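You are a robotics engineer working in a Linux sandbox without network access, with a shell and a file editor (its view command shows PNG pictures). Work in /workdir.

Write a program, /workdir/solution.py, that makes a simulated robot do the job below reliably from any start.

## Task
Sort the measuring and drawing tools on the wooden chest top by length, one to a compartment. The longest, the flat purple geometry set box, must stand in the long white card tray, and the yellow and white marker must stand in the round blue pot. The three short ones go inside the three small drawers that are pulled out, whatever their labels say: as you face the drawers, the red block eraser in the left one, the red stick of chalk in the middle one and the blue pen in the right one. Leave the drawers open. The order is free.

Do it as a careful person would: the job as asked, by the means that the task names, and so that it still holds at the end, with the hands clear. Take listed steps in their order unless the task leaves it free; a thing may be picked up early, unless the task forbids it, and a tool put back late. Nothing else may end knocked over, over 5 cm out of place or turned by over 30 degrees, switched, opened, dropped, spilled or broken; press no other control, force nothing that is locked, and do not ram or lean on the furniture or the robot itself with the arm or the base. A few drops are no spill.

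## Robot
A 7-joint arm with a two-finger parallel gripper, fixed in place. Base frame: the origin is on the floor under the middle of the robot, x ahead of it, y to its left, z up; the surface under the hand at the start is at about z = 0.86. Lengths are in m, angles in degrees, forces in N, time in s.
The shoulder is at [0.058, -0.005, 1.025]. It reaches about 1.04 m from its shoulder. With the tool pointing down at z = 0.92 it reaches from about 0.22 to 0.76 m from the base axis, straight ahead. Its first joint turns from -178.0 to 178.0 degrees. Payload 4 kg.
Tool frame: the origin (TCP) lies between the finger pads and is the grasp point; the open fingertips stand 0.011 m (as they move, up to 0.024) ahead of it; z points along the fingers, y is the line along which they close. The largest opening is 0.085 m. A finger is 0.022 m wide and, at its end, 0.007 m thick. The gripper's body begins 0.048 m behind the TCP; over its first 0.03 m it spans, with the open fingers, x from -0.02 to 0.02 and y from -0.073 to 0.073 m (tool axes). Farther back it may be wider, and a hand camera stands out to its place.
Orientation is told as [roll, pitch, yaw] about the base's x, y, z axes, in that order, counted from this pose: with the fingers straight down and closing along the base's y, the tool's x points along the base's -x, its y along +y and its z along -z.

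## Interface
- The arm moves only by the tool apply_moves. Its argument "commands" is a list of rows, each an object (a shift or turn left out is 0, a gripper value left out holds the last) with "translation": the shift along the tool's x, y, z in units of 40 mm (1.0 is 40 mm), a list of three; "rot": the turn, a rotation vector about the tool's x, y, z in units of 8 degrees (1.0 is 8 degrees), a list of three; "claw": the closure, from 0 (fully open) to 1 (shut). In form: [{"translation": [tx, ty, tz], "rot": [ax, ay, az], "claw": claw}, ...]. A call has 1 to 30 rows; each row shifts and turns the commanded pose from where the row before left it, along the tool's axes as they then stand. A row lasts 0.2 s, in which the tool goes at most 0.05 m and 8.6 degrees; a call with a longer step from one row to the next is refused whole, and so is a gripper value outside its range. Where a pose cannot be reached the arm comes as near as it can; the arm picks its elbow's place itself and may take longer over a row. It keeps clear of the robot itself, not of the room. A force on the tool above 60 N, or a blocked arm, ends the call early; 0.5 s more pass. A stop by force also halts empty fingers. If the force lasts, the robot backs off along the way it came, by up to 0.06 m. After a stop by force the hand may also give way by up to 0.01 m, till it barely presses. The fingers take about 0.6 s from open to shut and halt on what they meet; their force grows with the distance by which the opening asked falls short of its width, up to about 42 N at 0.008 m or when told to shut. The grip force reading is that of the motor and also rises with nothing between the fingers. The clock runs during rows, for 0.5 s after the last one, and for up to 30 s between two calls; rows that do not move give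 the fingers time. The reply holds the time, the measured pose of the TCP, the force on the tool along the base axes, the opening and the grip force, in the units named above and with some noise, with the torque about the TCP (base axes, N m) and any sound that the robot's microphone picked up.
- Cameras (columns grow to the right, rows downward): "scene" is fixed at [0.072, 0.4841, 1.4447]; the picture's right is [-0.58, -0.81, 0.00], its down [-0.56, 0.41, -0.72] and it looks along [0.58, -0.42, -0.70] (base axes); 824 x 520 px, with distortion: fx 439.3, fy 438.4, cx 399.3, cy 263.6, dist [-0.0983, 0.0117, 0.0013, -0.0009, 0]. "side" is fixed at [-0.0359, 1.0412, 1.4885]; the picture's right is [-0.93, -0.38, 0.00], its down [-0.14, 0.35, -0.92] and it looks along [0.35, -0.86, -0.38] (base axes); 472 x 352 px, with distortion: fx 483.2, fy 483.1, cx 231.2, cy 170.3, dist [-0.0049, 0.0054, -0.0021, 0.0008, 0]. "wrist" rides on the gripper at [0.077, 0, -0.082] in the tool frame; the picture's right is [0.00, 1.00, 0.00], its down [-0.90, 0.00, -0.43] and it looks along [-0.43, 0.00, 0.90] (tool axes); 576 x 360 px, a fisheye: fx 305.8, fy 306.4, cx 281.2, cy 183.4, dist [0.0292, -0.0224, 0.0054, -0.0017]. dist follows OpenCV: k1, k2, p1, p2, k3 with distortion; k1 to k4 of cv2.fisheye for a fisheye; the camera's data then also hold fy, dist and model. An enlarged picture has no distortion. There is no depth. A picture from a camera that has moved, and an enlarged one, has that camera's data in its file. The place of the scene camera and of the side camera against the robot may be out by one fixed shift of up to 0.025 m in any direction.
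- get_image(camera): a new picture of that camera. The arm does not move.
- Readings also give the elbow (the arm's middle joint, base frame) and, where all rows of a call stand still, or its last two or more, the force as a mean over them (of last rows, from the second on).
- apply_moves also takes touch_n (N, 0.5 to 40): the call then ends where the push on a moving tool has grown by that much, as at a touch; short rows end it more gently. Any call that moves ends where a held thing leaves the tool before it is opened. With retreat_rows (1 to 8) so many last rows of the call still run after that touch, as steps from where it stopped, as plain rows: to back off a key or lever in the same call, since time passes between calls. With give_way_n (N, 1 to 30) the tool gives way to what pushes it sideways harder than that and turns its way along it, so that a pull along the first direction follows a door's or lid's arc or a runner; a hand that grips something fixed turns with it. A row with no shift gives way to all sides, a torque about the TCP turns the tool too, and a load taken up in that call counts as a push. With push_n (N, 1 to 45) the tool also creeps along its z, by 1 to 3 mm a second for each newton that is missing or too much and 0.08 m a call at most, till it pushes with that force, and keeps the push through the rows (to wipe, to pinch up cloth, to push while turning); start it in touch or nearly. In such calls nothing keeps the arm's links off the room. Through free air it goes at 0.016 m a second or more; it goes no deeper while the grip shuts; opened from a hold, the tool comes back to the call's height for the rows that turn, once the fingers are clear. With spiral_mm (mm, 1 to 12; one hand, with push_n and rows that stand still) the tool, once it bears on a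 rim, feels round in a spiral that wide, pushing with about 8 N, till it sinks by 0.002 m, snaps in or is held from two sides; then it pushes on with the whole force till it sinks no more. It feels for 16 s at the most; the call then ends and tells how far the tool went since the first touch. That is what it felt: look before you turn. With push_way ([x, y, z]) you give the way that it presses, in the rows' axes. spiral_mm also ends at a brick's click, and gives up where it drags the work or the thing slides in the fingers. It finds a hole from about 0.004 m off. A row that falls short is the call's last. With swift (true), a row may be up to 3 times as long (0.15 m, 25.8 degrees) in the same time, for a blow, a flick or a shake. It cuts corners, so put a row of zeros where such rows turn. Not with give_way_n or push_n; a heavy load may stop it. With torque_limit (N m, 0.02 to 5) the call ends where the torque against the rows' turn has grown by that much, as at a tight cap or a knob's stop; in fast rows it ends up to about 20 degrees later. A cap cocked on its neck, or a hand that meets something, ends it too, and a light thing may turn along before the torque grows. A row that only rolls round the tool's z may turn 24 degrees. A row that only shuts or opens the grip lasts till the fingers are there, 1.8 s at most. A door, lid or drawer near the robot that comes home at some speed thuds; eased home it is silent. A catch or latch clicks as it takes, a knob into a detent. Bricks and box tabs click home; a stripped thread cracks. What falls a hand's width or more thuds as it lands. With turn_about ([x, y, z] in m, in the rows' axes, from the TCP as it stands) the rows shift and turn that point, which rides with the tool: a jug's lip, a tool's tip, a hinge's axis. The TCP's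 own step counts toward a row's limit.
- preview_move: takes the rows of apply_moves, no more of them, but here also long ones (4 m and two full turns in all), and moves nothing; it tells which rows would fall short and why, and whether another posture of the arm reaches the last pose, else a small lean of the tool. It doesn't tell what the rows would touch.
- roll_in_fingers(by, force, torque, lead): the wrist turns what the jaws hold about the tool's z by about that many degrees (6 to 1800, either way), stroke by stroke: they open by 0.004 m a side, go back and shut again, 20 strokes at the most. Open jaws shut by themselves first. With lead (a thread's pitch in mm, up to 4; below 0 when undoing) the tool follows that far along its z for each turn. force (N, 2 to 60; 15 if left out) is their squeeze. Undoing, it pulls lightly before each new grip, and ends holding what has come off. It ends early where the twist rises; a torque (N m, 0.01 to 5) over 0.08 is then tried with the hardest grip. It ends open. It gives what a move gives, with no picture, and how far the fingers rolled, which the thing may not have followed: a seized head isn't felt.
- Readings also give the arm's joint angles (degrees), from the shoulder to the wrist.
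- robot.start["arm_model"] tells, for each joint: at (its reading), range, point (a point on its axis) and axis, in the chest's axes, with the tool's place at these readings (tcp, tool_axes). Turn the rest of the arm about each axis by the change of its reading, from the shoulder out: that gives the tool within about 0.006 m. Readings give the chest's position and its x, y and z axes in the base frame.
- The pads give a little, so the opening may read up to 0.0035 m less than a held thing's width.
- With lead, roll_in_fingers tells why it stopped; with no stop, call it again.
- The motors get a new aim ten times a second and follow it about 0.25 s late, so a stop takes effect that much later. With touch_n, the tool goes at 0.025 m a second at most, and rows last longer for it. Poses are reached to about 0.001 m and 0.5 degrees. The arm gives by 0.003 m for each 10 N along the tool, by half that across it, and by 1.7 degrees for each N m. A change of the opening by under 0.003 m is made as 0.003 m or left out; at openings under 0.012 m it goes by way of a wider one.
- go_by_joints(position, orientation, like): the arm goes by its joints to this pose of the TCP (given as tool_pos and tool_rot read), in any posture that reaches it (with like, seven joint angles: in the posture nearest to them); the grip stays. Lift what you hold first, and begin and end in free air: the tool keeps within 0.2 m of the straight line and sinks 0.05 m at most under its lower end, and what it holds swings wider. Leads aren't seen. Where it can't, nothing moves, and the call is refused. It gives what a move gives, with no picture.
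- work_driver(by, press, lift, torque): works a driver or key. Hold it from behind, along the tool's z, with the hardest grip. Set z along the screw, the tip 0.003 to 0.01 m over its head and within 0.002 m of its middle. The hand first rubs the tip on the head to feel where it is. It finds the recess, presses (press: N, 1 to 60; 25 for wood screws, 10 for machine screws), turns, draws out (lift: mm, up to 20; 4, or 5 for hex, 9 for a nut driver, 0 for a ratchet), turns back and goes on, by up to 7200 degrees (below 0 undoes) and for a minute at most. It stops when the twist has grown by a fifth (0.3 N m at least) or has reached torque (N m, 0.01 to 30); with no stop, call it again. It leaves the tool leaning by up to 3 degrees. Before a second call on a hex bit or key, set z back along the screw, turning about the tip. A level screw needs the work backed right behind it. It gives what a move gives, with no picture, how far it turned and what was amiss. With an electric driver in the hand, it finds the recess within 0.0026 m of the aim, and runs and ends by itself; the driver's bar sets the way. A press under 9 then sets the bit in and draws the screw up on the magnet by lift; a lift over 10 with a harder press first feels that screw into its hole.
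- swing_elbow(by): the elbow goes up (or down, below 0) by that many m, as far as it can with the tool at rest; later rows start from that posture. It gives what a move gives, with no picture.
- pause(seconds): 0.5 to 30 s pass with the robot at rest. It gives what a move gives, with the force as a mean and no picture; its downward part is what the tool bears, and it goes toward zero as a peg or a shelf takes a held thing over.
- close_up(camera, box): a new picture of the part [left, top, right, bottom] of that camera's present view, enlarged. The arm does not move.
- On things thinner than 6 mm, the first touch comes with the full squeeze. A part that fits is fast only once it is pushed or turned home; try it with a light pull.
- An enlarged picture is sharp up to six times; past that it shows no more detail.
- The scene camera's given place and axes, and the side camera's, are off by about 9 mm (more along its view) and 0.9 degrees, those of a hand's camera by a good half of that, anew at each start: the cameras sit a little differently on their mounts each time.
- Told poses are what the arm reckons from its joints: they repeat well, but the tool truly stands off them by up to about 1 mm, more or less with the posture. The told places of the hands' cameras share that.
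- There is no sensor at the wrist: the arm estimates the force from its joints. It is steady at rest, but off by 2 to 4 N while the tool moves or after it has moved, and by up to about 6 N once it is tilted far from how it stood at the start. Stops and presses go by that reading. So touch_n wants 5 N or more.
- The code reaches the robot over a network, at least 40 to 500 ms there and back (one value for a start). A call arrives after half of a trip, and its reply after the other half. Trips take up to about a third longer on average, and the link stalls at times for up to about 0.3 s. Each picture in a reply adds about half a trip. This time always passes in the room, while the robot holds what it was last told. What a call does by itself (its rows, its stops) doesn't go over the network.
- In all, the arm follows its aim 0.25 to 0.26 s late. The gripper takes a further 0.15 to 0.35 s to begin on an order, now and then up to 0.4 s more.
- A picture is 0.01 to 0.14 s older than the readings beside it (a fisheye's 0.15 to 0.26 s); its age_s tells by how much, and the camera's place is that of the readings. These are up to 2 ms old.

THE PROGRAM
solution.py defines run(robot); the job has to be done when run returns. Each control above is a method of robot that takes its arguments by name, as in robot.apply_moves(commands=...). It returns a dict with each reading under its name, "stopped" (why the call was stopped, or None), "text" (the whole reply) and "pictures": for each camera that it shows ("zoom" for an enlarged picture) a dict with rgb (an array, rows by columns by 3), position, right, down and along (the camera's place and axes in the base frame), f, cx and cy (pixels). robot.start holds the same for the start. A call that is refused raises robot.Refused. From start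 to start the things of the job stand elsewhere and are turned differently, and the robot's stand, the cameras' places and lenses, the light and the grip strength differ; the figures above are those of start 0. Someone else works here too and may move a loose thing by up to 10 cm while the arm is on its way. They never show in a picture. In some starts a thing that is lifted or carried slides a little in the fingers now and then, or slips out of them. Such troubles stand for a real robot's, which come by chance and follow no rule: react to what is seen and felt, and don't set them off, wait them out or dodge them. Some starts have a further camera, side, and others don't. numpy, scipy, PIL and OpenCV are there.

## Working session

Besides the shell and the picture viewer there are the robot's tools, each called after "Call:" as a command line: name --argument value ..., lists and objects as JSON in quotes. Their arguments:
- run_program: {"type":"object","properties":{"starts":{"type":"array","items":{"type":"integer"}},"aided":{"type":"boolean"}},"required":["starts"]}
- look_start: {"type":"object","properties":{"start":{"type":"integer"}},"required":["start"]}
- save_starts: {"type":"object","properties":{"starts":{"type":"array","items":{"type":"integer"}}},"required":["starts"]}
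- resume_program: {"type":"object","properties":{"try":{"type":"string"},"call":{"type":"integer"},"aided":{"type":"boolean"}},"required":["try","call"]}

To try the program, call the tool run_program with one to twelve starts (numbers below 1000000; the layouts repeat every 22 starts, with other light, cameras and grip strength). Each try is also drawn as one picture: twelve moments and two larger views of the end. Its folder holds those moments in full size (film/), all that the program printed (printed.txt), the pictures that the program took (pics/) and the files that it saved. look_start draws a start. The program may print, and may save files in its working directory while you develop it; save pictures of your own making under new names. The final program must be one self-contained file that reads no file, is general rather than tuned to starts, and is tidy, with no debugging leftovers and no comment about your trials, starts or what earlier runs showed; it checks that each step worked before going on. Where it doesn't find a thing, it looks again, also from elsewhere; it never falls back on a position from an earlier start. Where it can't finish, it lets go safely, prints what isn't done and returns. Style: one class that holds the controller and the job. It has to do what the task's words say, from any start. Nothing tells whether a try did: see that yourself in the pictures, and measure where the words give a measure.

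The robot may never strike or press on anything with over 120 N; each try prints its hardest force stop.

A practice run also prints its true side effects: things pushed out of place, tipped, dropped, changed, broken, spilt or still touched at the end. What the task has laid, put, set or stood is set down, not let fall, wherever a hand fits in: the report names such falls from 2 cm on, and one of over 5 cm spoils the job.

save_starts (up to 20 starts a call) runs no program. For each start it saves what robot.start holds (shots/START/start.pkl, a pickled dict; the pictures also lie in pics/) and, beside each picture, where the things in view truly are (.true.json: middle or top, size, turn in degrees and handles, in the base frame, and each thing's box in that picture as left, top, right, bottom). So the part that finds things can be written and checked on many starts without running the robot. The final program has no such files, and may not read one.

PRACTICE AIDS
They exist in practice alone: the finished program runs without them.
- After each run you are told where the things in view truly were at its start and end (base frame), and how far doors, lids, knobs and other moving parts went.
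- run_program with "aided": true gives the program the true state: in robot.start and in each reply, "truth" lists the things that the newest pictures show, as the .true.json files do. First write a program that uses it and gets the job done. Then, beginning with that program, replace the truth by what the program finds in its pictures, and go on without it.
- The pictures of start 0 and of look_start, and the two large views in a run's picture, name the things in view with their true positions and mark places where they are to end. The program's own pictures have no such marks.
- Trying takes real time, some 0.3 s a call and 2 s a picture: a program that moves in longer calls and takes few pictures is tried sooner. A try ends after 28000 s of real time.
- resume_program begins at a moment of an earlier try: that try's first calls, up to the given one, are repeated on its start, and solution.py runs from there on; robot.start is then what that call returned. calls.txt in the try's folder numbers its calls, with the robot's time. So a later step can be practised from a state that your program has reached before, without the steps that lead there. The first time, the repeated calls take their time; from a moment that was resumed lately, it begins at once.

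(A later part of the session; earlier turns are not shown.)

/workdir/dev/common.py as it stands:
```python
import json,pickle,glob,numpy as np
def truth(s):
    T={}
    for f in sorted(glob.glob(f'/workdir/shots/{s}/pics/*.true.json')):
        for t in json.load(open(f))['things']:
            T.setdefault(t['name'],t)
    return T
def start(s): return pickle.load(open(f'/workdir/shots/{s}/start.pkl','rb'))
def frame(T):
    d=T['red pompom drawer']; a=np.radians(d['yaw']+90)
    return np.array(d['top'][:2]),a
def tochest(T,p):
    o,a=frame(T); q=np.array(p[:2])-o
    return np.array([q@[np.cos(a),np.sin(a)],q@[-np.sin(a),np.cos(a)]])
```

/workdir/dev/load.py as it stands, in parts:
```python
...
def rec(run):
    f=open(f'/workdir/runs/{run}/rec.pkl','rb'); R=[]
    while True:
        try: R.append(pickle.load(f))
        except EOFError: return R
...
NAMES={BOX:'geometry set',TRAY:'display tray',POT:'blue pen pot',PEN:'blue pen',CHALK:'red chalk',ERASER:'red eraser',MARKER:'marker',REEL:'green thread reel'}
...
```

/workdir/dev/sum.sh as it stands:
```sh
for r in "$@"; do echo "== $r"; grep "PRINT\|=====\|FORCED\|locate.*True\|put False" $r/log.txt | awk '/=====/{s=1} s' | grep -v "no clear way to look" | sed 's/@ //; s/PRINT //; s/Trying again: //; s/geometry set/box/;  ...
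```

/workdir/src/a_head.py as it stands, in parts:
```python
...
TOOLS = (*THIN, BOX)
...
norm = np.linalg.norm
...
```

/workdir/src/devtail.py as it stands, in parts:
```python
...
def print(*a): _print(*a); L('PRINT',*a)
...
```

```bash
cd /workdir; cat > dev/rel.py <<'EOF'
"""per release: height of the thing's lowest point over the top, fall of its middle (mm); and the peak force"""
import sys; sys.path.insert(0,'/workdir/dev')
from load import *
for run in sys.argv[1:]:
    run=os.path.basename(run); R=rec(run); T={}; out=[]; held=False; F=0; pend=None
    for n,name,kw,r in R:
        if 'tool_pos' in r:
            was=held; held=r['gripper_force']>3 and r['gripper_width']<0.075; F=max(F,norm(r['ft_force']))
            if was and not held and name=='apply_moves' and 'claw' in kw['commands'][0]:
                k=min((k for k in T if k in [NAMES[t] for t in TOOLS]),key=lambda k:norm(np.array(T[k]['centre'])-r['tool_pos'])); pend=(k,T[k],n)
        for t in r.get('truth') or []: T[t['name']]=t
        if pend and n==pend[2]+3: k,t,_=pend; out.append('%s %.0f/%.0f'%(k.split()[-1][:3],(t['foot_top_z'][0]-0.86)*1000,(t['centre'][2]-T[k]['centre'][2])*1000)); pend=None
    print(run[9:],'F%.0f'%F,' '.join(out),[ (n,r['heard']) for n,_,_,r in R if 'heard' in r])
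EOF
python3 dev/rel.py runs/023_* runs/017_*;  N=40 sh dev/sum.sh runs/023_start75 | sed 's/rise[^|]*|/|/g' | cut -c1-400
```

```text
66 F15 era 11/0 cha 10/1 pen 0/0 pen 11/0 mar 3/2 set 4/0 []
67 F13 era 11/0 cha 11/0 pen 11/0 mar 4/2 set 4/0 []
68 F13 era 0/1 era 11/0 cha 11/0 pen 11/0 mar 4/2 set 4/0 []
69 F13 era 11/0 cha 11/0 pen 11/0 mar 4/1 set 4/0 []
70 F12 era 0/1 era 11/0 cha 11/0 pen 11/0 mar 4/7 set 4/0 []
72 F11 era 11/0 cha 9/3 pen 11/0 mar 4/1 set 4/0 []
74 F13 era 11/0 cha 10/1 pen 11/0 mar 4/1 set 4/0 []
75 F12 era 0/1 era 11/0 cha 9/0 pen 0/0 pen 11/0 mar 3/2 set 4/0 []
76 F13 era 11/0 cha 9/1 pen 0/0 pen 11/0 mar 4/2 set 4/0 []
77 F15 era 11/0 cha 10/1 pen 11/0 mar 4/1 set 4/0 []
40 F13 era 11/0 cha 10/1 pen 0/0 pen 11/4 mar 4/0 set 4/0 [(190, 'thud')]
41 F13 era 11/0 cha 11/0 pen 0/0 pen 11/0 mar 4/2 set 4/0 []
42 F13 era 11/0 cha 11/0 pen 10/0 mar 4/1 set 4/0 []
49 F13 era 11/0 cha 10/1 pen 11/0 mar 4/1 set 4/0 [(105, 'thud')]
51 F12 era 11/0 cha 11/0 pen 10/0 mar 4/1 set 4/0 []
56 F13 era 11/0 cha 11/0 pen 11/0 mar 4/1 set 4/0 []
57 F12 era 11/0 cha 10/1 pen 11/0 mar 4/1 set 4/0 []
61 F13 era 11/0 cha 10/1 pen 11/0 mar 4/2 set 4/0 []
== runs/023_start75

pick eraser|the eraser is not where it was.|locate eraser 2 True [-162 1 5] |
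pick eraser|put False|locate eraser 2 True [-256 279 5] |
pick eraser|locate eraser 2 True [-64 125 15] |
pick chalk|the chalk slipped out of the fingers.|locate chalk 2 True [-203 -165 5] |
pick chalk|locate chalk 2 True [-63 0 15] |
pick pen|put False|locate pen 2 True [-256 -80 4] |
pick pen|locate pen 2 True [ -38 -137 14] |
pick marker|the marker slipped out of the fingers.|locate marker 2 True [-281 126 6] |
pick marker|locate marker 2 True [-134 374 76] |
pick box|locate box 2 True [-334 -367 12] |
pick box|locate box 2 True [-103 -409 100] |
```

```bash
cd /workdir && wc -l src/* && cat mk.sh && cat src/a_head.py
```

```text
  252 src/a_head.py
  333 src/b_vision.py
  333 src/c_arm.py
  240 src/d_look.py
   56 src/devtail.py
  342 src/e_job.py
   55 src/t1.py
   48 src/t2.py
    9 src/t3.py
   10 src/t4.py
   11 src/t5.py
   21 src/t6.py
    5 src/t7.py
 1715 total
cd /workdir/src; cat ?_*.py devtail.py $1 > ../solution.py; python3 -m py_compile ../solution.py
"""Sorts five measuring and drawing tools into a tray, a pot and three open drawers.

Poses are 4 x 4 matrices in the base frame; lengths are in m and angles in degrees.
A thing's frame lies at its middle, with x along its length and z up as it rests.
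The chest's frame lies on its top, at the foot of the drawer wall and in the middle
of the three open drawers: x points into the wall, y to the left and z up.
"""
import itertools
from types import SimpleNamespace

import cv2
import numpy as np
from scipy import ndimage
from scipy.optimize import least_squares, minimize
from scipy.spatial.transform import Rotation

BOX, MARKER, PEN, CHALK, ERASER = "geometry set", "marker", "pen", "chalk", "eraser"
TRAY, POT, REEL = "tray", "pot", "thread reel"
SIZE = {BOX: np.array([0.2, 0.11, 0.025]), TRAY: np.array([0.2, 0.11, 0.07]),
        POT: np.array([0.08, 0.08, 0.1]), REEL: np.array([0.028, 0.028, 0.036]),
        MARKER: np.array([0.15, 0.013, 0.012]), PEN: np.array([0.14, 0.009, 0.009]),
        CHALK: np.array([0.07, 0.01, 0.01]), ERASER: np.array([0.04, 0.022, 0.011])}
COLOUR = {BOX: "purple", MARKER: "yellow", PEN: "blue", CHALK: "red", ERASER: "red",
          TRAY: "grey", POT: "blue", REEL: "green"}
THIN = (ERASER, CHALK, PEN, MARKER)
TOOLS = (*THIN, BOX)
DRAWER_OF = {ERASER: 1, CHALK: 0, PEN: -1}  # columns to the left of the middle drawer
HOLDER_OF = {BOX: TRAY, MARKER: POT}
HOLDER_FLOOR, HOLDER_WALL = 0.004, 0.005
SQUEEZE = {BOX: 0.004, MARKER: 0.008, PEN: 0.007, CHALK: 0.005, ERASER: 0.017}  # firm, but not crushing
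PEN_BODY = 0.13  # its length less the point
OVERHANG = 0.038  # how far the box must stand out over the edge for a finger to get under it
PULL_OPENING = 0.06  # the spread of the fingertips that slide it there
ATTEMPTS, ROUNDS = 8, 3

# The furniture, in the chest's frame.
TOP_HEIGHT, FRONT_EDGE, TOP_HALF_LENGTH = 0.86, -0.352, 0.75
COLUMN, ROW, FIRST_SHELF = 0.125, 0.075, 0.0025
DRAWER_FRONT, DRAWER_BACK, DRAWER_WIDTH = -0.12, 0.043, 0.1
DRAWER_FLOOR, DRAWER_RIM, DRAWER_PLATE = 0.01, 0.074, 0.007
HANDLE_REACH = 0.019

# The robot.
MAX_OPENING, PAD_HALF_WIDTH = 0.085, 0.011
EASY_REACH = 0.72
ROW_SHIFT, ROW_TURN = 0.04, 8.0
ELBOW_UP = ((-175, -38, -140, 0, -175, -175, -175), (175, 110, 140, 175, 175, 175, 175))  # the joints' ranges in use
MAST = (-0.055, 0.18)  # where the post of the scene camera stands
CAMERA_PLACE, CAMERA_PITCH = (0.077, 0.0, -0.082), -25.5
DOWN = np.diag([-1.0, 1.0, -1.0, 1.0])

CORNERS = np.array(list(itertools.product((-0.5, 0.5), repeat=3)))
inverse = np.linalg.inv
norm = np.linalg.norm


# ---------------------------------------------------------------- geometry

def shift(x=0.0, y=0.0, z=0.0):
    pose = np.eye(4)
    pose[:3, 3] = x, y, z
    return pose


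def turn(axes, angles):
    pose = np.eye(4)
    pose[:3, :3] = Rotation.from_euler(axes, angles, degrees=True).as_matrix()
    return pose


def transform(pose, points):
    return np.asarray(points, float) @ pose[:3, :3].T + pose[:3, 3]


def heading(vector):
    return np.degrees(np.arctan2(vector[1], vector[0]))


def roll_pitch_yaw(pose):
    yaw = heading(pose[:3, 0])
    rest = turn("z", -yaw) @ pose
    return [float(angle) for angle in (heading((rest[1, 1], -rest[1, 2])), heading((rest[0, 0], -rest[2, 0])), yaw)]


def difference(a, b):
    """The shift and the rotation vector from pose a to pose b, along a's axes."""
    step = inverse(a) @ b
    return step[:3, 3], Rotation.from_matrix(step[:3, :3]).as_rotvec(degrees=True)


def subdivide(poses, length, angle):
    """The path through the poses, in steps of at most that length and angle."""
    path = [poses[0]]
    for a, b in zip(poses, poses[1:]):
        offset, rotation = difference(a, b)
        count = int(np.ceil(max(norm(offset) / length, norm(rotation) / angle, 1e-6)))
        for part in np.arange(1, count + 1) / count:
            step = shift(*(offset * part))
            step[:3, :3] = Rotation.from_rotvec(rotation * part, degrees=True).as_matrix()
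            path.append(a @ step)
    return path


def lowest(name, pose):
    return transform(pose, CORNERS * SIZE[name])[:, 2].min()


def solid(pose, size, radius=0.0, wall=None):
    """A cuboid; radius rounds its upright edges and wall makes a tube of it."""
    return SimpleNamespace(into=inverse(pose), half=np.asarray(size) / 2, radius=radius, wall=wall)


def slab(frame, xs, ys, zs, wall=None):
    spans = np.array([xs, ys, zs])
    return solid(frame @ shift(*spans.mean(1)), spans[:, 1] - spans[:, 0], wall=wall)


def outside(a, b):
    """The signed distance from the overlap of two shapes that cross at right angles."""
    return np.hypot(np.maximum(a, 0), np.maximum(b, 0)) + np.minimum(np.maximum(a, b), 0)


def clearance(centres, radii, solids):
    """The least gap between each set of balls and the solids."""
    least = np.full(centres.shape[:-2], np.inf)
    for body in solids:
        gap = np.abs(transform(body.into, centres)) - body.half
        flat = outside(gap[..., 0] + body.radius, gap[..., 1] + body.radius) - body.radius
        if body.wall:
            flat = np.abs(flat + body.wall / 2) - body.wall / 2
        least = np.minimum(least, (outside(flat, gap[..., 2]) - radii).min(-1))
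    return least


def carry_balls(poses, balls):
    poses = np.asarray(poses)
    return balls[:, :3] @ poses[:, :3, :3].transpose(0, 2, 1) + poses[:, None, :3, 3]


def tip_reach(opening):
    """How far the fingertips stand ahead of the TCP."""
    return np.sqrt(0.057 ** 2 - (opening / 2 - 0.0063) ** 2) - 0.033


def fingertips(yaw, tilt, opening):
    """The tool's pose, so turned and tilted, with its fingertips standing on the origin."""
    rise = PAD_HALF_WIDTH * abs(np.sin(np.radians(tilt)))
    return shift(z=rise) @ turn("ZY", (yaw, -tilt)) @ shift(z=tip_reach(opening)) @ DOWN


def hand_balls(opening):
    """Balls (x, y, z, radius) that fill the hand and its cameras, in the tool frame."""
    pad, tip = opening / 2, tip_reach(opening)
    swing = np.radians(39 - 46 * opening / MAX_OPENING)
    knuckle = (0.031 + 0.03 * np.cos(swing), -0.0855 + 0.03 * np.sin(swing))
    outer, inner = (pad + 0.023, tip - 0.054), (pad + 0.008, tip - 0.045)
    links = [((0.0075, pad + 0.0035, tip - 0.0035, 0.0035), (0.005, pad + 0.007, tip - 0.036, 0.007), 6),
             ((0.006, *inner, 0.008), (0.006, *outer, 0.009), 3),
             ((0.007, *outer, 0.009), (0.007, *knuckle, 0.009), 4),
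             ((0.012, *inner, 0.008), (0.012, 0.013, -0.075, 0.008), 5),
             ((0.0, 0.008, -0.068, 0.02), (0.0, 0.024, -0.068, 0.02), 2),
             ((0.012, 0.018, -0.09, 0.022), (0.012, 0.018, -0.09, 0.022), 1)]
    quarter = np.vstack([np.linspace(*link) for link in links])
    body = [(0, 0, z, 0.041) for z in (-0.115, -0.145, -0.18, -0.215, -0.25)]
    plug = [(-0.049, y, z, 0.013) for y in (-0.01, 0.01) for z in (-0.099, -0.113, -0.127)]
    camera = [(0.083, y, -0.1, 0.021) for y in (-0.012, 0.012)] + [(0.055, 0, -0.12, 0.018)]
    module = [(0.06, y, -0.152, 0.021) for y in (-0.033, 0, 0.033)]
    mirrored = [quarter * (x, y, 1, 1) for x in (-1, 1) for y in (-1, 1)]
    return np.unique(np.vstack(mirrored + [body, plug, camera, module]), axis=0)


def thing_balls(name, pose):
    size = SIZE[name]
    radius = size[2] / 2
    grids = [np.linspace(radius - side / 2, side / 2 - radius, round(side / size[2])) for side in size]
    balls = [(*point, radius) for point in transform(pose, list(itertools.product(*grids)))]
    if name in (BOX, ERASER):
        balls += [(*point, 0.0) for point in transform(pose, CORNERS * size)]
    return np.array(balls)


def along(point, direction):
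    """The pose at the point whose x points that way and whose y is level."""
    rise = heading((norm(direction[:2]), direction[2]))
    return shift(*point) @ turn("ZY", (heading(direction), -rise))


def poised(name, frame, yaw, pitch):
    """The thing's pose, so turned, with its lowest point at the frame's height; the box is on edge."""
    stance = turn("ZYX", (yaw, pitch, 90 if name == BOX else 0))
    return frame @ shift(z=-lowest(name, stance)) @ stance


def tightness(room):
    """The cost of passing with so little room."""
    return 3 * max(0.0, 1 - room / 0.015) ** 2


def grip_width(name, in_hand):
    return np.abs(in_hand[1, :3]) @ SIZE[name]


def pinch(name, offset, tilt, cost, skew=0):
    """A grip on a thin thing, with the fingertips just over its underside.

    A grip holds the tool's pose in the thing's frame, the gap that the thing needs between
    the fingers, and its pose in the tool frame once they have shut. Skewed pads turn the
    thing into line as they shut; at a right angle they take it by its ends.
    """
    length, width, height = SIZE[name]
    lean, twist = np.radians([abs(tilt), abs(skew)])
    depth = (height / 2 - 0.001 - PAD_HALF_WIDTH * np.sin(lean)) / np.cos(lean)
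    tool = turn("y", -tilt) @ DOWN @ shift(z=depth - tip_reach(length if skew == 90 else width))
    if skew == 90:
        pose = turn("z", skew) @ shift(offset) @ tool
        return SimpleNamespace(pose=pose, gap=length, in_hand=inverse(pose), cost=cost)
    return SimpleNamespace(pose=shift(offset) @ turn("z", skew) @ tool, in_hand=inverse(shift(offset) @ tool),
                           gap=(width + 2 * PAD_HALF_WIDTH * np.sin(twist)) / np.cos(twist), cost=cost)


def edge_grip(x, y, angle, cost):
    """A grip on the box, with the pads on its two faces at (x, y)."""
    pose = shift(x, y) @ turn("ZX", (-angle, 90)) @ shift(z=-0.01)
    return SimpleNamespace(pose=pose, gap=SIZE[BOX][2], in_hand=inverse(pose), cost=cost)


def good_grips(name):
    """Grips with which the thing can go straight into its compartment, the best one first."""
    if name == BOX:
        return [edge_grip(0.04, 0.037, angle, angle / 20) for angle in (0, 12, 25)]
    offsets, tilts = {ERASER: ((0,), (12, 4, 20, 30)),
                      CHALK: ((0, -0.012), (12, 4, 20, 30)),
                      PEN: ((-0.01, -0.02, -0.03, 0), (32, 26, 20, 15)),
                      MARKER: ((-0.04, -0.05), (30, 40, 20, 10, 0))}[name]
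    return [pinch(name, offset, tilt, 20 * abs(offset - offsets[0]) + abs(tilt - tilts[0]) / 15)
            for offset in offsets for tilt in tilts]


def other_grips(name):
    """Grips for a thing that is hard to get at; it may have to be laid aside and taken anew."""
    if name == BOX:
        sides = [(x, 0.037, angle) for x in (0.02, 0.05, 0.08) for angle in (-20, 0, 20, 40)]
        ends = [(0.082, y, angle) for y in (0, 0.035) for angle in (60, 90, 120)]
        return [edge_grip(*spot, 2 + 10 * spot[0]) for spot in sides + ends]
    length = SIZE[name][0]
    grips = [pinch(name, part * length, tilt, 2 + 3 * abs(part) + abs(tilt - 15) / 30 + abs(skew) / 60, skew)
             for part in np.linspace(-0.39, 0.39, 7) for tilt in (-30, -15, 0, 15, 30, 45, 60)
             for skew in ((0,) if name == ERASER or tilt > 30 else (0, -30, 30, -50, 50))]
    if length < MAX_OPENING:
        grips += [pinch(name, offset, tilt, 2 + 100 * abs(offset) + abs(tilt) / 40, 90)
                  for offset in (0, -0.005, 0.005) for tilt in range(-45, 46, 15)]
    return grips
```

```bash
cd /workdir && cat src/c_arm.py
```

```text
class Sorter:
    """The controller and the job. A step that fails raises RuntimeError and is tried anew."""

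    def __init__(self, robot):
        self.robot = robot
        self.random = np.random.default_rng(0)
        model = robot.start["arm_model"]
        mount = shift(*robot.start["chest position"])
        mount[:3, :3] = np.array(robot.start["chest axes"]).T
        self.model_joints = np.array(model["at"])
        self.limits = np.clip(np.array(model["range"]).T, *ELBOW_UP)
        self.pivots = transform(mount, model["point"])
        self.axes = np.array(model["axis"]) @ mount[:3, :3].T
        self.axes /= norm(self.axes, axis=1, keepdims=True)
        self.read(robot.start)
        self.model_tool = self.aim = self.tool
        self.mounting = np.eye(4)  # the hand camera's true pose against its told one
        self.gains = white_balance(robot.start["pictures"]["wrist"]["rgb"])
        self.chest = None  # the chest's frame
        self.things = {}  # the pose in which each thing was last seen
        self.unsure = set()  # the things that may no longer be there
        self.stayed = dict.fromkeys(SIZE, 0)  # how often each was then found in the same place
        self.unknown = []  # solids round the space that has not been seen yet
        self.trail = []  # the poses by which the tool came in from free air
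        self.held = None  # the name of the thing in the hand
        self.in_hand = None  # its pose in the tool frame
        self.bumped = False  # whether it has touched something since it was taken

    # ------------------------------------------------------------ controls

    def read(self, reply):
        self.tool = shift(*reply["tool_pos"]) @ turn("xyz", reply["tool_rot"]) @ DOWN
        self.joints = np.array(reply["joint angles"])
        self.opening = min(reply["gripper_width"], MAX_OPENING)
        return reply["stopped"]

    def send(self, rows, **options):
        """Runs the rows and tells why they were stopped, if they were."""
        for first in range(0, len(rows), 30):
            stopped = self.read(self.robot.apply_moves(commands=rows[first:first + 30], **options))
            if stopped:
                self.aim, self.bumped = self.tool, True
                return stopped
        return None

    def rows_through(self, poses, step):
        path = subdivide([self.aim, *poses], step, min(6.0, 400 * step))
        steps = [difference(a, b) for a, b in zip(path, path[1:])]
        self.aim = poses[-1]
        self.trail += path
        return [{"translation": (offset / ROW_SHIFT).tolist(), "rot": (rotation / ROW_TURN).tolist()}
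                for offset, rotation in steps]

    def glide(self, *poses, step=0.02, **options):
        """Goes through the poses in straight lines; it must get to the last one."""
        stopped = self.send(self.rows_through(poses, step), **options)
        self.check_grip()
        offset, rotation = difference(self.tool, poses[-1])
        if stopped or norm(offset) > 0.008 or norm(rotation) > 4:
            self.aim = self.tool
            raise RuntimeError(f"a move fell short ({stopped or 'out of reach'})")

    def feel(self, pose, force=7.0, step=0.0015):
        """Creeps toward the pose and tells whether it touched something."""
        stopped = self.send(self.rows_through([pose], step), touch_n=force)
        self.check_grip()
        return bool(stopped)

    def set_opening(self, opening):
        self.send([{"claw": float(np.clip(1 - opening / MAX_OPENING, 0, 1))}])

    def leave(self, *poses):
        """Glides out into free air; after a mishap, the way out is onward and not back."""
        try:
            self.glide(*poses, step=0.012)
        finally:
            self.trail = [poses[-1]]

    def back_out(self):
        """Returns to free air the way the tool came in."""
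        self.aim = self.tool
        if self.trail:
            here = np.argmin([norm(pose[:3, 3] - self.tool[:3, 3]) // 0.004 for pose in self.trail])
            for way in (self.trail[here::-1], self.trail[:1]):
                if not self.send(self.rows_through(way, 0.005), touch_n=15):
                    break
        self.trail = []

    def grips(self, name):
        return 0.0015 - SQUEEZE[name] < self.opening - grip_width(name, self.in_hand) < 0.005

    def has_moved(self, name, pose):
        """Notes that the thing has to be looked for near that pose."""
        self.things[name], self.stayed[name] = pose, 0
        self.unsure.add(name)

    def let_go(self):
        self.has_moved(self.held, self.tool @ self.in_hand)
        self.held = None

    def check_grip(self):
        name = self.held
        if name and not self.grips(name):
            self.let_go()
            raise RuntimeError(f"the {name} slipped out of the fingers")

    # ------------------------------------------------------------ the arm's model

    def forward(self, joints):
        """The tool's poses, and the joints' pivots and axes, for rows of joint angles."""
        count = len(joints)
        pose = np.tile(np.eye(4), (count, 1, 1))
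        pivots, axes = np.empty((2, count, 7, 3))
        for index, (pivot, axis) in enumerate(zip(self.pivots, self.axes)):
            pivots[:, index] = pose[:, :3, :3] @ pivot + pose[:, :3, 3]
            axes[:, index] = pose[:, :3, :3] @ axis
            angle = np.radians(joints[:, index] - self.model_joints[index])[:, None, None]
            cross = np.array([[0, -axis[2], axis[1]], [axis[2], 0, -axis[0]], [-axis[1], axis[0], 0]])
            step = np.tile(np.eye(4), (count, 1, 1))
            step[:, :3, :3] += np.sin(angle) * cross + (1 - np.cos(angle)) * (cross @ cross)
            step[:, :3, 3] = pivot - step[:, :3, :3] @ pivot
            pose = pose @ step
        return pose @ self.model_tool, pivots, axes

    def solve(self, joints, pose, rounds):
        """Moves each row of joint angles toward the pose and tells which ones got there."""
        for _ in range(rounds):
            tools, pivots, axes = self.forward(joints)
            twist = Rotation.from_matrix(pose[:3, :3] @ tools[:, :3, :3].transpose(0, 2, 1))
            error = np.hstack([pose[:3, 3] - tools[:, :3, 3], 0.3 * twist.as_rotvec()])
            miss = norm(error, axis=1)
            if miss.max() < 0.0005:
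                break
            columns = np.concatenate([np.cross(axes, tools[:, None, :3, 3] - pivots), 0.3 * axes], 2)
            normal = columns.transpose(0, 2, 1) @ columns + 0.0004 * np.eye(6)
            step = np.degrees(columns @ np.linalg.solve(normal, error[..., None]))[..., 0]
            step /= np.maximum(1, np.abs(step).max(1, keepdims=True) / 30)
            joints = np.clip(joints + step, self.limits[0] + 3, self.limits[1] - 3)
        return joints, miss < 0.001

    def strain(self, joints):
        """Grows near the joints' ends, with a stretched or low elbow and with a straight wrist."""
        room = np.minimum(joints - self.limits[0], self.limits[1] - joints)
        room = np.column_stack([room, np.abs(joints[:, 5]), joints[:, 3] - 10])
        low_elbow = np.maximum(0, self.pivots[1, 2] + 0.25 - self.forward(joints)[1][:, 3, 2])
        return 3 * (np.maximum(0, 1 - room / 22) ** 2).sum(1) + 5 * low_elbow

    # ------------------------------------------------------------ what is in the way

    def floors(self):
        """The surfaces on which things rest."""
        return [slab(self.chest, (FRONT_EDGE, 0.3), (-1.0, 1.0), (-0.9, 0)),
                slab(self.chest, (DRAWER_FRONT, DRAWER_BACK), (-1.5 * COLUMN, 1.5 * COLUMN), (0, DRAWER_FLOOR))]

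    def walls(self, without=()):
        """All that stands up from the floors."""
        chest, across = self.chest, (-1.0, 1.0)
        walls = [slab(chest, (-HANDLE_REACH, 0.3), across, (ROW + 0.02, 0.75)),
                 slab(chest, (0, 0.3), across, (ROW - 0.002, 0.75)),
                 slab(chest, (-HANDLE_REACH, 0.3), (1.5 * COLUMN, 1.0), (0, 0.75)),
                 slab(chest, (-HANDLE_REACH, 0.3), (-1.0, -1.5 * COLUMN), (0, 0.75)),
                 slab(chest, (FRONT_EDGE - 0.03, 0.3), across, (-0.9, -0.1)),
                 slab(chest, (-0.62, 0.3), (-1.0, -0.78), (-0.9, 1.5))]
        for column in DRAWER_OF.values():
            drawer, side = chest @ shift(y=column * COLUMN), DRAWER_WIDTH / 2 + 0.005
            walls += [slab(drawer, (DRAWER_FRONT + 0.002, DRAWER_BACK + 0.005), (-side, side),
                           (0, DRAWER_RIM - 0.005), wall=0.005),
                      slab(drawer, (DRAWER_FRONT - HANDLE_REACH, DRAWER_FRONT), (-0.018, 0.018),
                           (0.02, 0.037))]
        walls.append(slab(chest, (DRAWER_FRONT, DRAWER_FRONT + DRAWER_PLATE),
                          (-1.5 * COLUMN, 1.5 * COLUMN), (0, DRAWER_RIM)))
        for name, pose in self.things.items():
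            if name != self.held and name not in without:
                walls.append(solid(pose, SIZE[name], SIZE[POT][0] / 2 if name == POT else 0.0,
                                   HOLDER_WALL if name in (POT, TRAY) else None))
        return walls + self.unknown

    def load(self):
        """The balls of the hand as it is now, with what it holds."""
        balls = hand_balls(self.opening)
        return np.vstack([balls, thing_balls(self.held, self.in_hand)]) if self.held else balls

    def hand_room(self, poses, balls, without=()):
        """The least gap to the walls along the poses; below 0 where a floor is in the way."""
        centres = carry_balls(subdivide(poses, 0.012, 4), balls)
        if clearance(centres, balls[:, 3], self.floors()).min() < -0.002:
            return -1.0
        return clearance(centres, balls[:, 3], self.walls(without)).min()

    def arm_room(self, joints, balls=None):
        """The least gap of the arm (and of these balls in its hand) for rows of joint angles."""
        tools, pivots, _ = self.forward(joints)
        shoulder, elbow, wrist = pivots[:, 1], pivots[:, 3], pivots[:, 5]
        upper = np.linspace(shoulder, elbow, 8, axis=1)
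        lower = np.linspace(elbow, wrist, 7, axis=1)[:, 1:]
        solids = self.floors() + self.walls() + [solid(shift(*MAST, 1.2), (0.16, 0.16, 1.6), 0.08)]
        stand = [solid(shift(*self.pivots[0, :2], 0.87), (0.11, 0.11, 0.42), 0.055),
                 solid(shift(0.03, 0.03, 0.375), (0.3, 0.42, 0.75))]
        room = np.minimum(clearance(upper[:, 2:], 0.06, solids), clearance(lower, 0.058, solids + stand))
        if balls is not None:
            room = np.minimum(room, clearance(carry_balls(tools, balls), balls[:, 3], solids))
        else:
            balls = hand_balls(MAX_OPENING)
        balls = balls[balls[:, 3] > 0.01]
        centres = carry_balls(tools, balls)
        own = norm(centres[:, :, None] - upper[:, None], axis=3).min(2) - balls[:, 3] - 0.07
        return np.minimum.reduce([room, own.min(1), clearance(centres, balls[:, 3] + 0.01, stand)])

    # ------------------------------------------------------------ planning

    def postures_for(self, poses):
        """Tracks of joint angles on which the tool follows the poses, and the cost of each."""
        seeds = self.random.uniform((-100, 0, -110, 30, -170, -100, -170),
                                    (100, 80, 110, 130, 170, 110, 170), (56, 7))
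        seeds[:, 0] += heading(transform(poses[0], (0, 0, -0.3)))
        seeds[:12] = self.joints + self.random.normal(0, 20, (12, 7))
        seeds[0] = self.joints
        joints, reached = self.solve(np.clip(seeds, *self.limits), poses[0], 30)
        tracks = joints[reached][:, None]
        for pose in subdivide(poses, 0.04, 12)[1:]:
            if len(tracks):
                joints, reached = self.solve(tracks[:, -1], pose, 6)
                reached &= np.abs(joints - tracks[:, -1]).max(1) < 30
                tracks = np.concatenate([tracks, joints[:, None]], 1)[reached]
        if not len(tracks):
            return self.joints[None, None], np.array([np.inf])
        rows = tracks.reshape(-1, 7)
        room = self.arm_room(rows).reshape(len(tracks), -1).min(1)
        costs = self.strain(rows).reshape(len(tracks), -1).max(1) + 25 * np.maximum(0, 0.04 - room)
        return tracks, np.where(room < 0.004, np.inf, costs)

    def choose(self, plans, tries=40, onward=None, limit=np.inf):
        """The cheapest plan whose poses the arm can follow, with the joint angles to start in, or None.

        onward holds postures for the step that comes next, and their costs.
        """
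        weights = np.array([1, 1, 1, 1, 0.8, 0.8, 0.4]) / 120
        best = None
        for count, plan in enumerate(sorted(plans, key=lambda plan: plan.cost)):
            if plan.cost >= limit or count >= (tries if best else 5 * tries):
                break
            tracks, costs = self.postures_for(plan.poses)
            costs += plan.cost + norm((tracks[:, 0] - self.joints) * weights, axis=1) * (1 if self.held else 0.5)
            if onward:
                costs += (norm((tracks[:, -1:] - onward[0]) * weights, axis=2) + onward[1]).min(1)
            for index in np.argsort(costs)[:12]:
                if costs[index] < limit:
                    detour = 2.5 * (self.arm_room(np.linspace(self.joints, tracks[index, 0], 12)).min() < 0.004)
                    if costs[index] + detour < limit:
                        best, limit, plan.joints = plan, costs[index] + detour, tracks[index, 0]
        return best

    def route_costs(self, routes, balls):
        """Routes should be short and clear, and keep what is held low, well over the top and within reach."""
        count = len(routes)
        joints = np.linspace(routes[:, :-1], routes[:, 1:], 7, endpoint=False, axis=2).reshape(count, -1, 7)
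        joints = np.concatenate([joints, routes[:, -1:]], 1).reshape(-1, 7)
        room = self.arm_room(joints, balls).reshape(count, -1)
        poses = self.forward(joints)[0].reshape(count, -1, 4, 4) @ (self.in_hand if self.held else np.eye(4))
        costs = norm(np.diff(poses[..., 3], axis=1), axis=2).sum(1)
        costs += norm(np.abs(np.diff(routes, axis=1)).max(2), axis=1) / 150
        costs += 8 * np.maximum(0, 0.035 - room).sum(1)
        costs += 0.1 * self.strain(routes[:, 1:-1].reshape(-1, 7)).reshape(count, -1).sum(1)
        if self.held:
            x, _, z = np.moveaxis(transform(inverse(self.chest), poses[..., :3, 3]), 2, 0)
            topple = 0.08 * np.abs(poses[..., :3, 2] @ self.chest[:3, 0]) * (self.held == BOX)
            costs += 20 * np.maximum(0, FRONT_EDGE + 0.05 + 0.6 * z + topple - x).mean(1)
            costs += 20 * np.maximum(0, norm(poses[..., :2, 3], axis=2) - EASY_REACH).mean(1)
            costs += 8 * np.maximum(0, z - 0.12).mean(1)
        return costs

    def route_to(self, goal):
        """A list of postures that leads clear of everything to the goal."""
        balls = self.load()
        margin = min(0.018, self.arm_room(np.array([self.joints, goal]), balls).min() - 0.004)

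        def is_clear(route):
            legs = [np.linspace(a, b, int(np.abs(b - a).max() / 1.5) + 2) for a, b in zip(route, route[1:])]
            return self.arm_room(np.vstack(legs), balls).min() > margin

        straight = np.linspace(self.joints, goal, 5)
        if self.held not in HOLDER_OF and is_clear(straight):
            return straight[[0, -1]]
        level, raised = straight.copy(), straight.copy()
        way = np.concatenate(difference(self.tool, self.forward(goal[None])[0][0]))
        for index in (1, 2, 3):
            level[index] = self.solve(straight[index, None], nudged(self.tool, way * index / 4), 20)[0]
        raised[1:-1, [1, 3]] = 15, 55
        coarse = balls[(balls[:, 3] > 0.013) | (balls[:, 3] == 0) | (np.arange(len(balls)) % 3 == 0)]
        blend = np.array([[0, 0, 0], [1, 0.5, 0.2], [0.5, 1, 0.5], [0.2, 0.5, 1], [0, 0, 0]])

        def improved(route, widest):
            routes = route[None]
            for spread in np.geomspace(widest, 2, 14):
                noise = self.random.normal(0, spread, (40, 3, 7)) * (self.random.random((40, 1, 7)) < 0.5)
                varied = routes[self.random.integers(len(routes), size=40)] + blend @ noise
                varied[:, 1:-1] = np.clip(varied[:, 1:-1], self.limits[0] + 6, self.limits[1] - 6)
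                routes = np.concatenate([routes, varied])
                routes = routes[np.argsort(self.route_costs(routes, coarse))[:4]]
            return routes

        for drafts, widest in (((straight, level) * (3 if self.held == BOX else 1), 12), ((raised,), 15), ((straight, raised), 40)):
            routes = np.concatenate([improved(draft, widest) for draft in drafts])
            for route in routes[np.argsort(self.route_costs(routes, coarse))]:
                if is_clear(route):
                    return route
        raise RuntimeError("there is no clear route for the arm")

    def swing(self, goal, pose=None):
        """Goes straight to the joint angles; a leg that is refused is taken in two halves."""
        self.aim = self.forward(goal[None])[0][0] if pose is None else pose
        try:
            stopped = self.read(self.robot.go_by_joints(
                position=self.aim[:3, 3].tolist(), orientation=roll_pitch_yaw(self.aim @ DOWN), like=goal.tolist()))
        except self.robot.Refused as refusal:
            stopped = str(refusal)
            if np.abs(goal - self.joints).max() > 20:
                self.swing((self.joints + goal) / 2)
                self.swing(goal, pose)
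                return
        self.check_grip()
        if stopped or pose is None and np.abs(goal - self.joints).max() > 25:
            raise RuntimeError(f"the arm left its route ({stopped or 'it took another posture'})")

    def travel(self, plan, purpose):
        """Brings the tool to the first pose of the plan."""
        if plan is None:
            raise RuntimeError(f"there is no clear way to {purpose}")
        self.trail = []
        for via in self.route_to(plan.joints)[1:-1]:
            self.swing(via)
        self.swing(plan.joints, plan.poses[0])
```

```bash
cd /workdir && cat src/b_vision.py
```

```text
# ---------------------------------------------------------------- pictures

def hue_saturation_value(rgb):
    smooth = cv2.GaussianBlur(rgb.astype(np.float32) / 255, (0, 0), 0.8)
    return cv2.split(cv2.cvtColor(smooth, cv2.COLOR_RGB2HSV))


def white_balance(rgb):
    """The gains that give the wood in the picture its usual colour."""
    hue, saturation, value = hue_saturation_value(rgb)
    wood = (np.abs(hue - 32) < 10) & (np.abs(saturation - 0.5) < 0.16) & (value > 0.15)
    if wood.sum() < 2000:
        return np.ones(3)
    return np.array([105, 80, 52]) / np.median(rgb[wood], axis=0)


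def colour_masks(rgb):
    hue, saturation, value = hue_saturation_value(rgb)
    bands = {"red": (338, 374, 0.52), "wood": (17, 42, 0.3), "yellow": (40, 66, 0.62),
             "green": (80, 165, 0.38), "blue": (195, 238, 0.25), "navy": (195, 228, 0.25),
             "purple": (248, 325, 0.11)}
    masks = {colour: ((hue - low) % 360 < high - low) & (saturation > least) & (saturation * value > 0.03)
             for colour, (low, high, least) in bands.items()}
    masks["wood"] &= ~masks["yellow"]
    masks["grey"] = (saturation <= 0.3) & (value > 0.05) & ~masks["purple"]
    masks["dark"] = value <= 0.05
    return masks


def make_view(picture, gains):
    """The picture without distortion, as colour masks, with its camera's pose and lens."""
    height, width = picture["rgb"].shape[:2]
    focal, distortion = picture["f"], np.array(picture.get("dist", np.zeros(5)), float)
    lens = np.array([[focal, 0, picture["cx"]], [0, picture.get("fy", focal), picture["cy"]], [0, 0, 1]])
    fisheye = picture.get("model") == "fisheye"
    size = (int(width * 1.5), int(height * 1.55)) if fisheye else (width, height)
    ideal = np.array([[focal, 0, size[0] / 2], [0, focal, size[1] / 2], [0, 0, 1]])
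    maps = (cv2.fisheye if fisheye else cv2).initUndistortRectifyMap(
        lens, distortion, np.eye(3), ideal, size, cv2.CV_32FC1)
    rgb = cv2.remap(picture["rgb"], *maps, cv2.INTER_LINEAR, borderMode=cv2.BORDER_REPLICATE) * gains
    valid = (maps[0] > 0) & (maps[0] < width - 1) & (maps[1] > 0) & (maps[1] < height - 1)
    told = shift(*picture["position"])
    told[:3, :3] = np.column_stack([picture["right"], picture["down"], picture["along"]])
    masks = {colour: mask & valid for colour, mask in colour_masks(rgb).items()}
    return SimpleNamespace(told=told, pose=told, focal=focal, centre=ideal[:2, 2], rgb=rgb,
                           masks=masks, valid=valid, sums={})


def project(view, points):
    local = (points - view.pose[:3, 3]) @ view.pose[:3, :3]
    return view.centre + view.focal * local[..., :2] / np.maximum(local[..., 2:], 0.005)


def sample(view, image, points):
    """The image's values where the points appear; 0 outside it."""
    pixels = project(view, points)
    return ndimage.map_coordinates(image, [pixels[..., 1], pixels[..., 0]], order=0)


def on_plane(view, pixels, frame, axis, level):
    """Where the pixels' rays meet the plane at that level of the frame's axis, in that frame."""
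    camera = inverse(frame) @ view.pose
    rays = ((pixels - view.centre) / view.focal) @ camera[:3, :2].T + camera[:3, 2]
    reach = (level - camera[axis, 3]) / (rays[..., axis] + 1e-9)
    return camera[:3, 3] + rays * np.where(reach > 0, reach, 1e3)[..., None]


def pixels_of(mask, most=None):
    pixels = np.argwhere(mask)[:, ::-1].astype(float)
    return pixels[::len(pixels) // most + 1] if most else pixels


def nudged(pose, change):
    """The pose after a shift and a turn (a rotation vector) along its own axes."""
    step = shift(*change[:3])
    step[:3, :3] = Rotation.from_rotvec(change[3:], degrees=True).as_matrix()
    return pose @ step


def share(mask, size):
    """The mask's share of the square round each pixel."""
    return cv2.blur(mask.astype(np.float32), (size, size))


def frame_pixels(view, most):
    """Pixels of the thin blue lines between the grey fronts of the small drawers."""
    masks = view.masks
    return pixels_of(masks["navy"] & (share(masks["grey"], 21) > 0.4) & (share(masks["wood"], 21) < 0.03), most)


def rough_wall(views):
    """A frame at the foot of the wall on which the blue lines form the drawers' grid."""
    yaws, distances = np.arange(-100, 101, 1.0), np.arange(0.42, 0.95, 0.006)
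    scores = np.zeros((len(yaws), len(distances)))
    for view in views:
        pixels = frame_pixels(view, 500)
        for row, yaw in enumerate(yaws):
            points = on_plane(view, pixels, shift(z=TOP_HEIGHT) @ turn("z", yaw), 0, distances[:, None])
            y, z = points[..., 1].astype(np.float32), points[..., 2].astype(np.float32)
            on_wall = (np.abs(y) < 1) & (z > 0) & (z < 0.7)
            for phase in (y / COLUMN, z / ROW):
                waves = [np.hypot(*[(wave(2 * np.pi * rate * phase) * on_wall).sum(1) for wave in (np.cos, np.sin)])
                         for rate in (1, 2, 0.5, 1.5)]
                scores[row] += waves[0] + waves[1] - waves[2] - waves[3]
    row, column = np.unravel_index(scores.argmax(), scores.shape)
    return turn("z", yaws[row]) @ shift(distances[column], 0, TOP_HEIGHT)


def outline(view, points):
    """The corners of the points' convex outline in the view."""
    pixels = np.clip(project(view, points), -1e4, 1e4)
    return cv2.convexHull(pixels.astype(np.float32))[:, 0]


def off_grid(values, pitch):
    return (values + pitch / 2) % pitch - pitch / 2


def fit_wall(views, wall):
    """The wall's frame, at the middle of a column, and the hand camera's mounting error."""
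    pixels = [frame_pixels(view, 2500) for view in views]
    spread = np.array([0.03, 0.1, 3, 0.004, 0.004, 0.004, 0.5, 0.5, 0.5])

    def unpack(values):
        values = values * spread
        return wall @ shift(*values[:2]) @ turn("z", values[2]), nudged(np.eye(4), values[3:])

    def misses(values):
        frame, mounting = unpack(values)
        result = []
        for view, found in zip(views, pixels):
            view.pose = view.told @ mounting
            _, y, z = on_plane(view, found, frame, 0, DRAWER_PLATE / 2).T
            across, up = off_grid(y - COLUMN / 2, COLUMN), off_grid(z - FIRST_SHELF, ROW)
            result.append(np.where(np.abs(across) < np.abs(up), across, up))
        return np.concatenate(result)

    for index, view in enumerate(views):
        points = transform(wall, on_plane(view, pixels[index], wall, 0, 0))
        pixels[index] = pixels[index][norm(points - view.pose[:3, 3], axis=1) < 0.55]
    guesses = [np.r_[x, y, yaw, np.zeros(6)] / spread for x in np.arange(-0.015, 0.016, 0.005)
               for y in np.arange(-COLUMN / 2, COLUMN / 2, 0.005) for yaw in (-1.5, 0, 1.5)]
    values = min(guesses, key=lambda guess: np.minimum(np.abs(misses(guess)), 0.015).mean())
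    for scale in (0.012, 0.008):
        values = least_squares(lambda v: np.r_[misses(v), np.tile(v, 100) * 0.002], values,
                               loss="arctan", f_scale=scale).x
    fits = np.mean(np.abs(misses(values)) < 0.005) > 0.75
    return unpack(values) if fits else None


def open_drawers(views, wall):
    """The chest's frame, from the three neighbouring fronts that stand out over the wood."""
    columns = np.arange(-5, 6) * COLUMN

    def wood_share(xs, ys, z):
        points = np.array([[(x, column + y, z) for x in xs for y in ys] for column in columns])
        points = transform(wall, points)
        wood = sum(sample(view, view.masks["wood"] & view.valid, points).sum(1) for view in views)
        seen = sum(sample(view, view.valid, points).sum(1) for view in views)
        return (wood + 1) / (seen + 2)

    beside_handle = (-0.045, -0.03, 0.03, 0.045)
    fronts = (wood_share((DRAWER_FRONT - 0.012, DRAWER_FRONT - 0.02), beside_handle, 0.005)
              - wood_share((DRAWER_FRONT + 0.006, DRAWER_FRONT + 0.012), beside_handle, 0.005))
    bodies = 1 - wood_share((-0.09, -0.06, -0.03), (-0.04, 0, 0.04), DRAWER_FLOOR)
    scores = np.convolve(fronts + bodies / 2, np.ones(3) / 3, "same")
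    return wall @ shift(y=columns[scores.argmax()]) if scores.max() > 0.9 else None


def hull_points(name):
    """Points whose convex hull is the thing's shape, in its own frame."""
    size = np.r_[PEN_BODY, SIZE[name][1:]] if name == PEN else SIZE[name]
    if name in (BOX, TRAY, ERASER):
        return CORNERS * size
    angles = np.linspace(0, 2 * np.pi, 16, endpoint=False)
    drum = np.array([(np.cos(angle), np.sin(angle), end) for angle in angles for end in (-1, 1)]) / 2
    return (drum if name in (POT, REEL) else drum[:, ::-1]) * size


def own_mask(name, view):
    """The pixels that could belong to the thing."""
    masks = view.masks
    if name not in masks:
        own = masks[COLOUR[name]]
        if name in (PEN, MARKER):  # narrow pale patches that join its colour are its caps or its gloss
            width = int(0.025 * view.focal / np.clip(view.pose[2, 3] - TOP_HEIGHT, 0.1, 0.23))
            foreign = np.any([masks[colour] for colour in ("wood", "dark", "red", "yellow", "green", "blue")], axis=0)
            broad = cv2.morphologyEx((own | ~foreign).astype(np.uint8), cv2.MORPH_OPEN, np.ones((width, width)))
            own = ndimage.binary_propagation(own, mask=own | (~foreign & (broad == 0)))
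        elif name in (BOX, POT):
            own = ndimage.binary_fill_holes(ndimage.binary_opening(own, iterations=2))
        masks[name] = own
    return masks[name]


def running_sum(image):
    """Sums along the rows, from which sum_inside reads."""
    return np.pad(cv2.GaussianBlur(image.astype(np.float32), (0, 0), 1.0), 1).cumsum(1)


def sum_inside(polygon, sums):
    """The sum of an image over a convex polygon, given its running sum."""
    top, bottom = np.clip([polygon[:, 1].min(), polygon[:, 1].max()], -1, len(sums))
    count = int(bottom - top) + 1
    rows = (top + (np.arange(count) + 0.5) * (bottom - top) / count)[:, None]
    (x0, y0), (x1, y1) = polygon.T, np.roll(polygon, 1, axis=0).T
    crossings = x0 + (rows - y0) * (x1 - x0) / (y1 - y0 + 1e-9)
    crossed = (rows - y0) * (rows - y1) < 0
    left = np.where(crossed, crossings, 1e4).min(1)
    right = np.maximum(left, np.where(crossed, crossings, -1e4).max(1))
    ends = ndimage.map_coordinates(sums, [np.tile(rows[:, 0], 2) + 1, np.r_[left, right] + 0.5],
                                   order=1, mode="nearest")
    return (ends[count:] - ends[:count]).sum() * (bottom - top) / count


def support(name, view, points):
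    """How much of the outline is filled by the thing's colour, less what speaks against it."""
    if name not in view.sums:
        against = np.where(view.masks["wood"], 1.0, 0.0 if name == TRAY else 0.4) * view.valid
        view.sums[name] = running_sum(np.where(own_mask(name, view), 1.0, -against))
    return sum_inside(outline(view, points), view.sums[name])


def by_support(name, views, poses):
    """The poses, those that the views support best first."""
    shape = hull_points(name)
    return sorted(poses, key=lambda pose: -sum(support(name, view, transform(pose, shape)) for view in views))


def stencil(view, points, grow=0):
    """The mask of the points' outline, grown by that many pixels."""
    image = np.zeros(view.valid.shape, np.uint8)
    polygon = outline(view, points).round().astype(np.int32)
    cv2.fillConvexPoly(image, polygon, 1)
    if grow:
        cv2.polylines(image, [polygon], True, int(grow > 0), 2 * abs(grow) - 1)
    return image > 0


def likeness(name, view, points):
    """Near 1 where the thing's colour fills the whole outline and ends with it."""
    inner = stencil(view, points, -1)
    ring = stencil(view, points, 7) & ~stencil(view, points, 3)
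    own = own_mask(name, view)
    if inner.sum() < 20:
        return 0.0
    in_view = min(1.0, stencil(view, points).sum() / cv2.contourArea(outline(view, points)))
    return own[inner].mean() * in_view - own[ring].sum() / max(ring.sum(), 1)


def fit_pose(name, views, posed, steps, stiffness=0.0):
    """The best-supported pose among posed(values); steps is the scale of the values."""
    shape, values = hull_points(name), np.zeros(len(steps))

    def cost(values):
        points = transform(posed(values * steps), shape)
        return stiffness * values @ values - sum(support(name, view, points) for view in views)

    for size in (1.0, -0.5):
        simplex = values + np.vstack([np.zeros(len(steps)), size * np.eye(len(steps))])
        values = minimize(cost, values, method="Nelder-Mead",
                          options={"initial_simplex": simplex, "xatol": 0.02, "fatol": 0.5}).x
    return posed(values * steps)


def fit_level(name, views, pose, stiffness=0.0):
    """Fits a pose by shifting and turning it on the level."""
    def posed(values):
        return shift(*pose[:3, 3]) @ shift(*values[:2]) @ turn("z", values[2]) @ shift(*-pose[:3, 3]) @ pose
    return fit_pose(name, views, posed, np.array([0.006, 0.006, 6]), stiffness)


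def blobs(mask, least):
    """The pixels of the mask's biggest patches."""
    _, labels, stats, _ = cv2.connectedComponentsWithStats(mask.astype(np.uint8))
    order = 1 + np.argsort(-stats[1:, cv2.CC_STAT_AREA])[:8]
    return [pixels_of(labels == index, 1500) for index in order if stats[index, cv2.CC_STAT_AREA] >= least]


def is_absent(name, view, pose):
    """Whether the view shows bare wood where the thing should be."""
    small = name in THIN or name == REEL
    points = transform(pose, hull_points(name) * (1 if small else 1 - 0.012 / SIZE[name]))
    depths = transform(inverse(view.pose), points)[:, 2]
    if depths.min() < 0.02 or depths.min() > 0.6:
        return False
    inner = stencil(view, points, -2) & view.valid
    if small and inner.sum() < 0.25 * cv2.contourArea(outline(view, points)):
        return False
    return (view.masks["wood"] & inner).sum() > max(80, inner.sum() * (0.7 if small else 0.06))


def spills(name, view, pose):
    """Whether the patch of the thing's colour reaches well beyond its outline."""
    points, own = transform(pose, hull_points(name)), own_mask(name, view) & view.valid
    patch = ndimage.binary_propagation(stencil(view, points) & own, mask=own)
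    return (patch & ~stencil(view, points, 5)).sum() > max(200, 0.04 * patch.sum())


def sightings(name, view):
    """For each patch of the thing's colour, two planes through it; their normals grow as it narrows."""
    for pixels in blobs(own_mask(name, view), 1500 if name == BOX else 60)[:4]:
        rays = np.column_stack([pixels - view.centre, np.full(len(pixels), view.focal)]) @ view.pose[:3, :3].T
        _, spreads, axes = np.linalg.svd(rays / norm(rays, axis=1, keepdims=True), full_matrices=False)
        normals = axes[1:] * spreads[0] / (spreads[1:, None] + 1e-6)
        yield np.column_stack([normals, normals @ view.pose[:3, 3]])


def triangulate(name, views):
    """Poses in which a long thing would cover a patch of its colour in each of two views."""
    for first, second in itertools.combinations([list(sightings(name, view)) for view in views], 2):
        for planes in map(np.vstack, itertools.product(first, second)):
            point = np.linalg.lstsq(planes[:, :3], planes[:, 3], rcond=None)[0]
            if norm(planes[:, :3] @ point - planes[:, 3]) < 0.6:
                yield along(point, np.cross(planes[1, :3], planes[3, :3]))


def fit_freely(name, views, pose):
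    """Fits a pose by shifting and turning it in all directions."""
    return fit_pose(name, views, lambda values: nudged(pose, values), np.repeat([0.008, 8], 3))


def barcode_down(views, pose):
    """The box's pose with its x pointing away from the white barcode label, if that shows."""
    label = np.array([(x, y, SIZE[BOX][2] / 2) for x in (0.045, 0.06, 0.075) for y in (-0.025, 0, 0.025)])
    if pose[2, 2] < 0:
        pose = pose @ turn("x", 180)

    def whiteness(pose):
        return sum(sample(view, view.masks["grey"] & view.valid, transform(pose, label)).sum() for view in views)

    return min(pose, pose @ turn("z", 180), key=whiteness)
```

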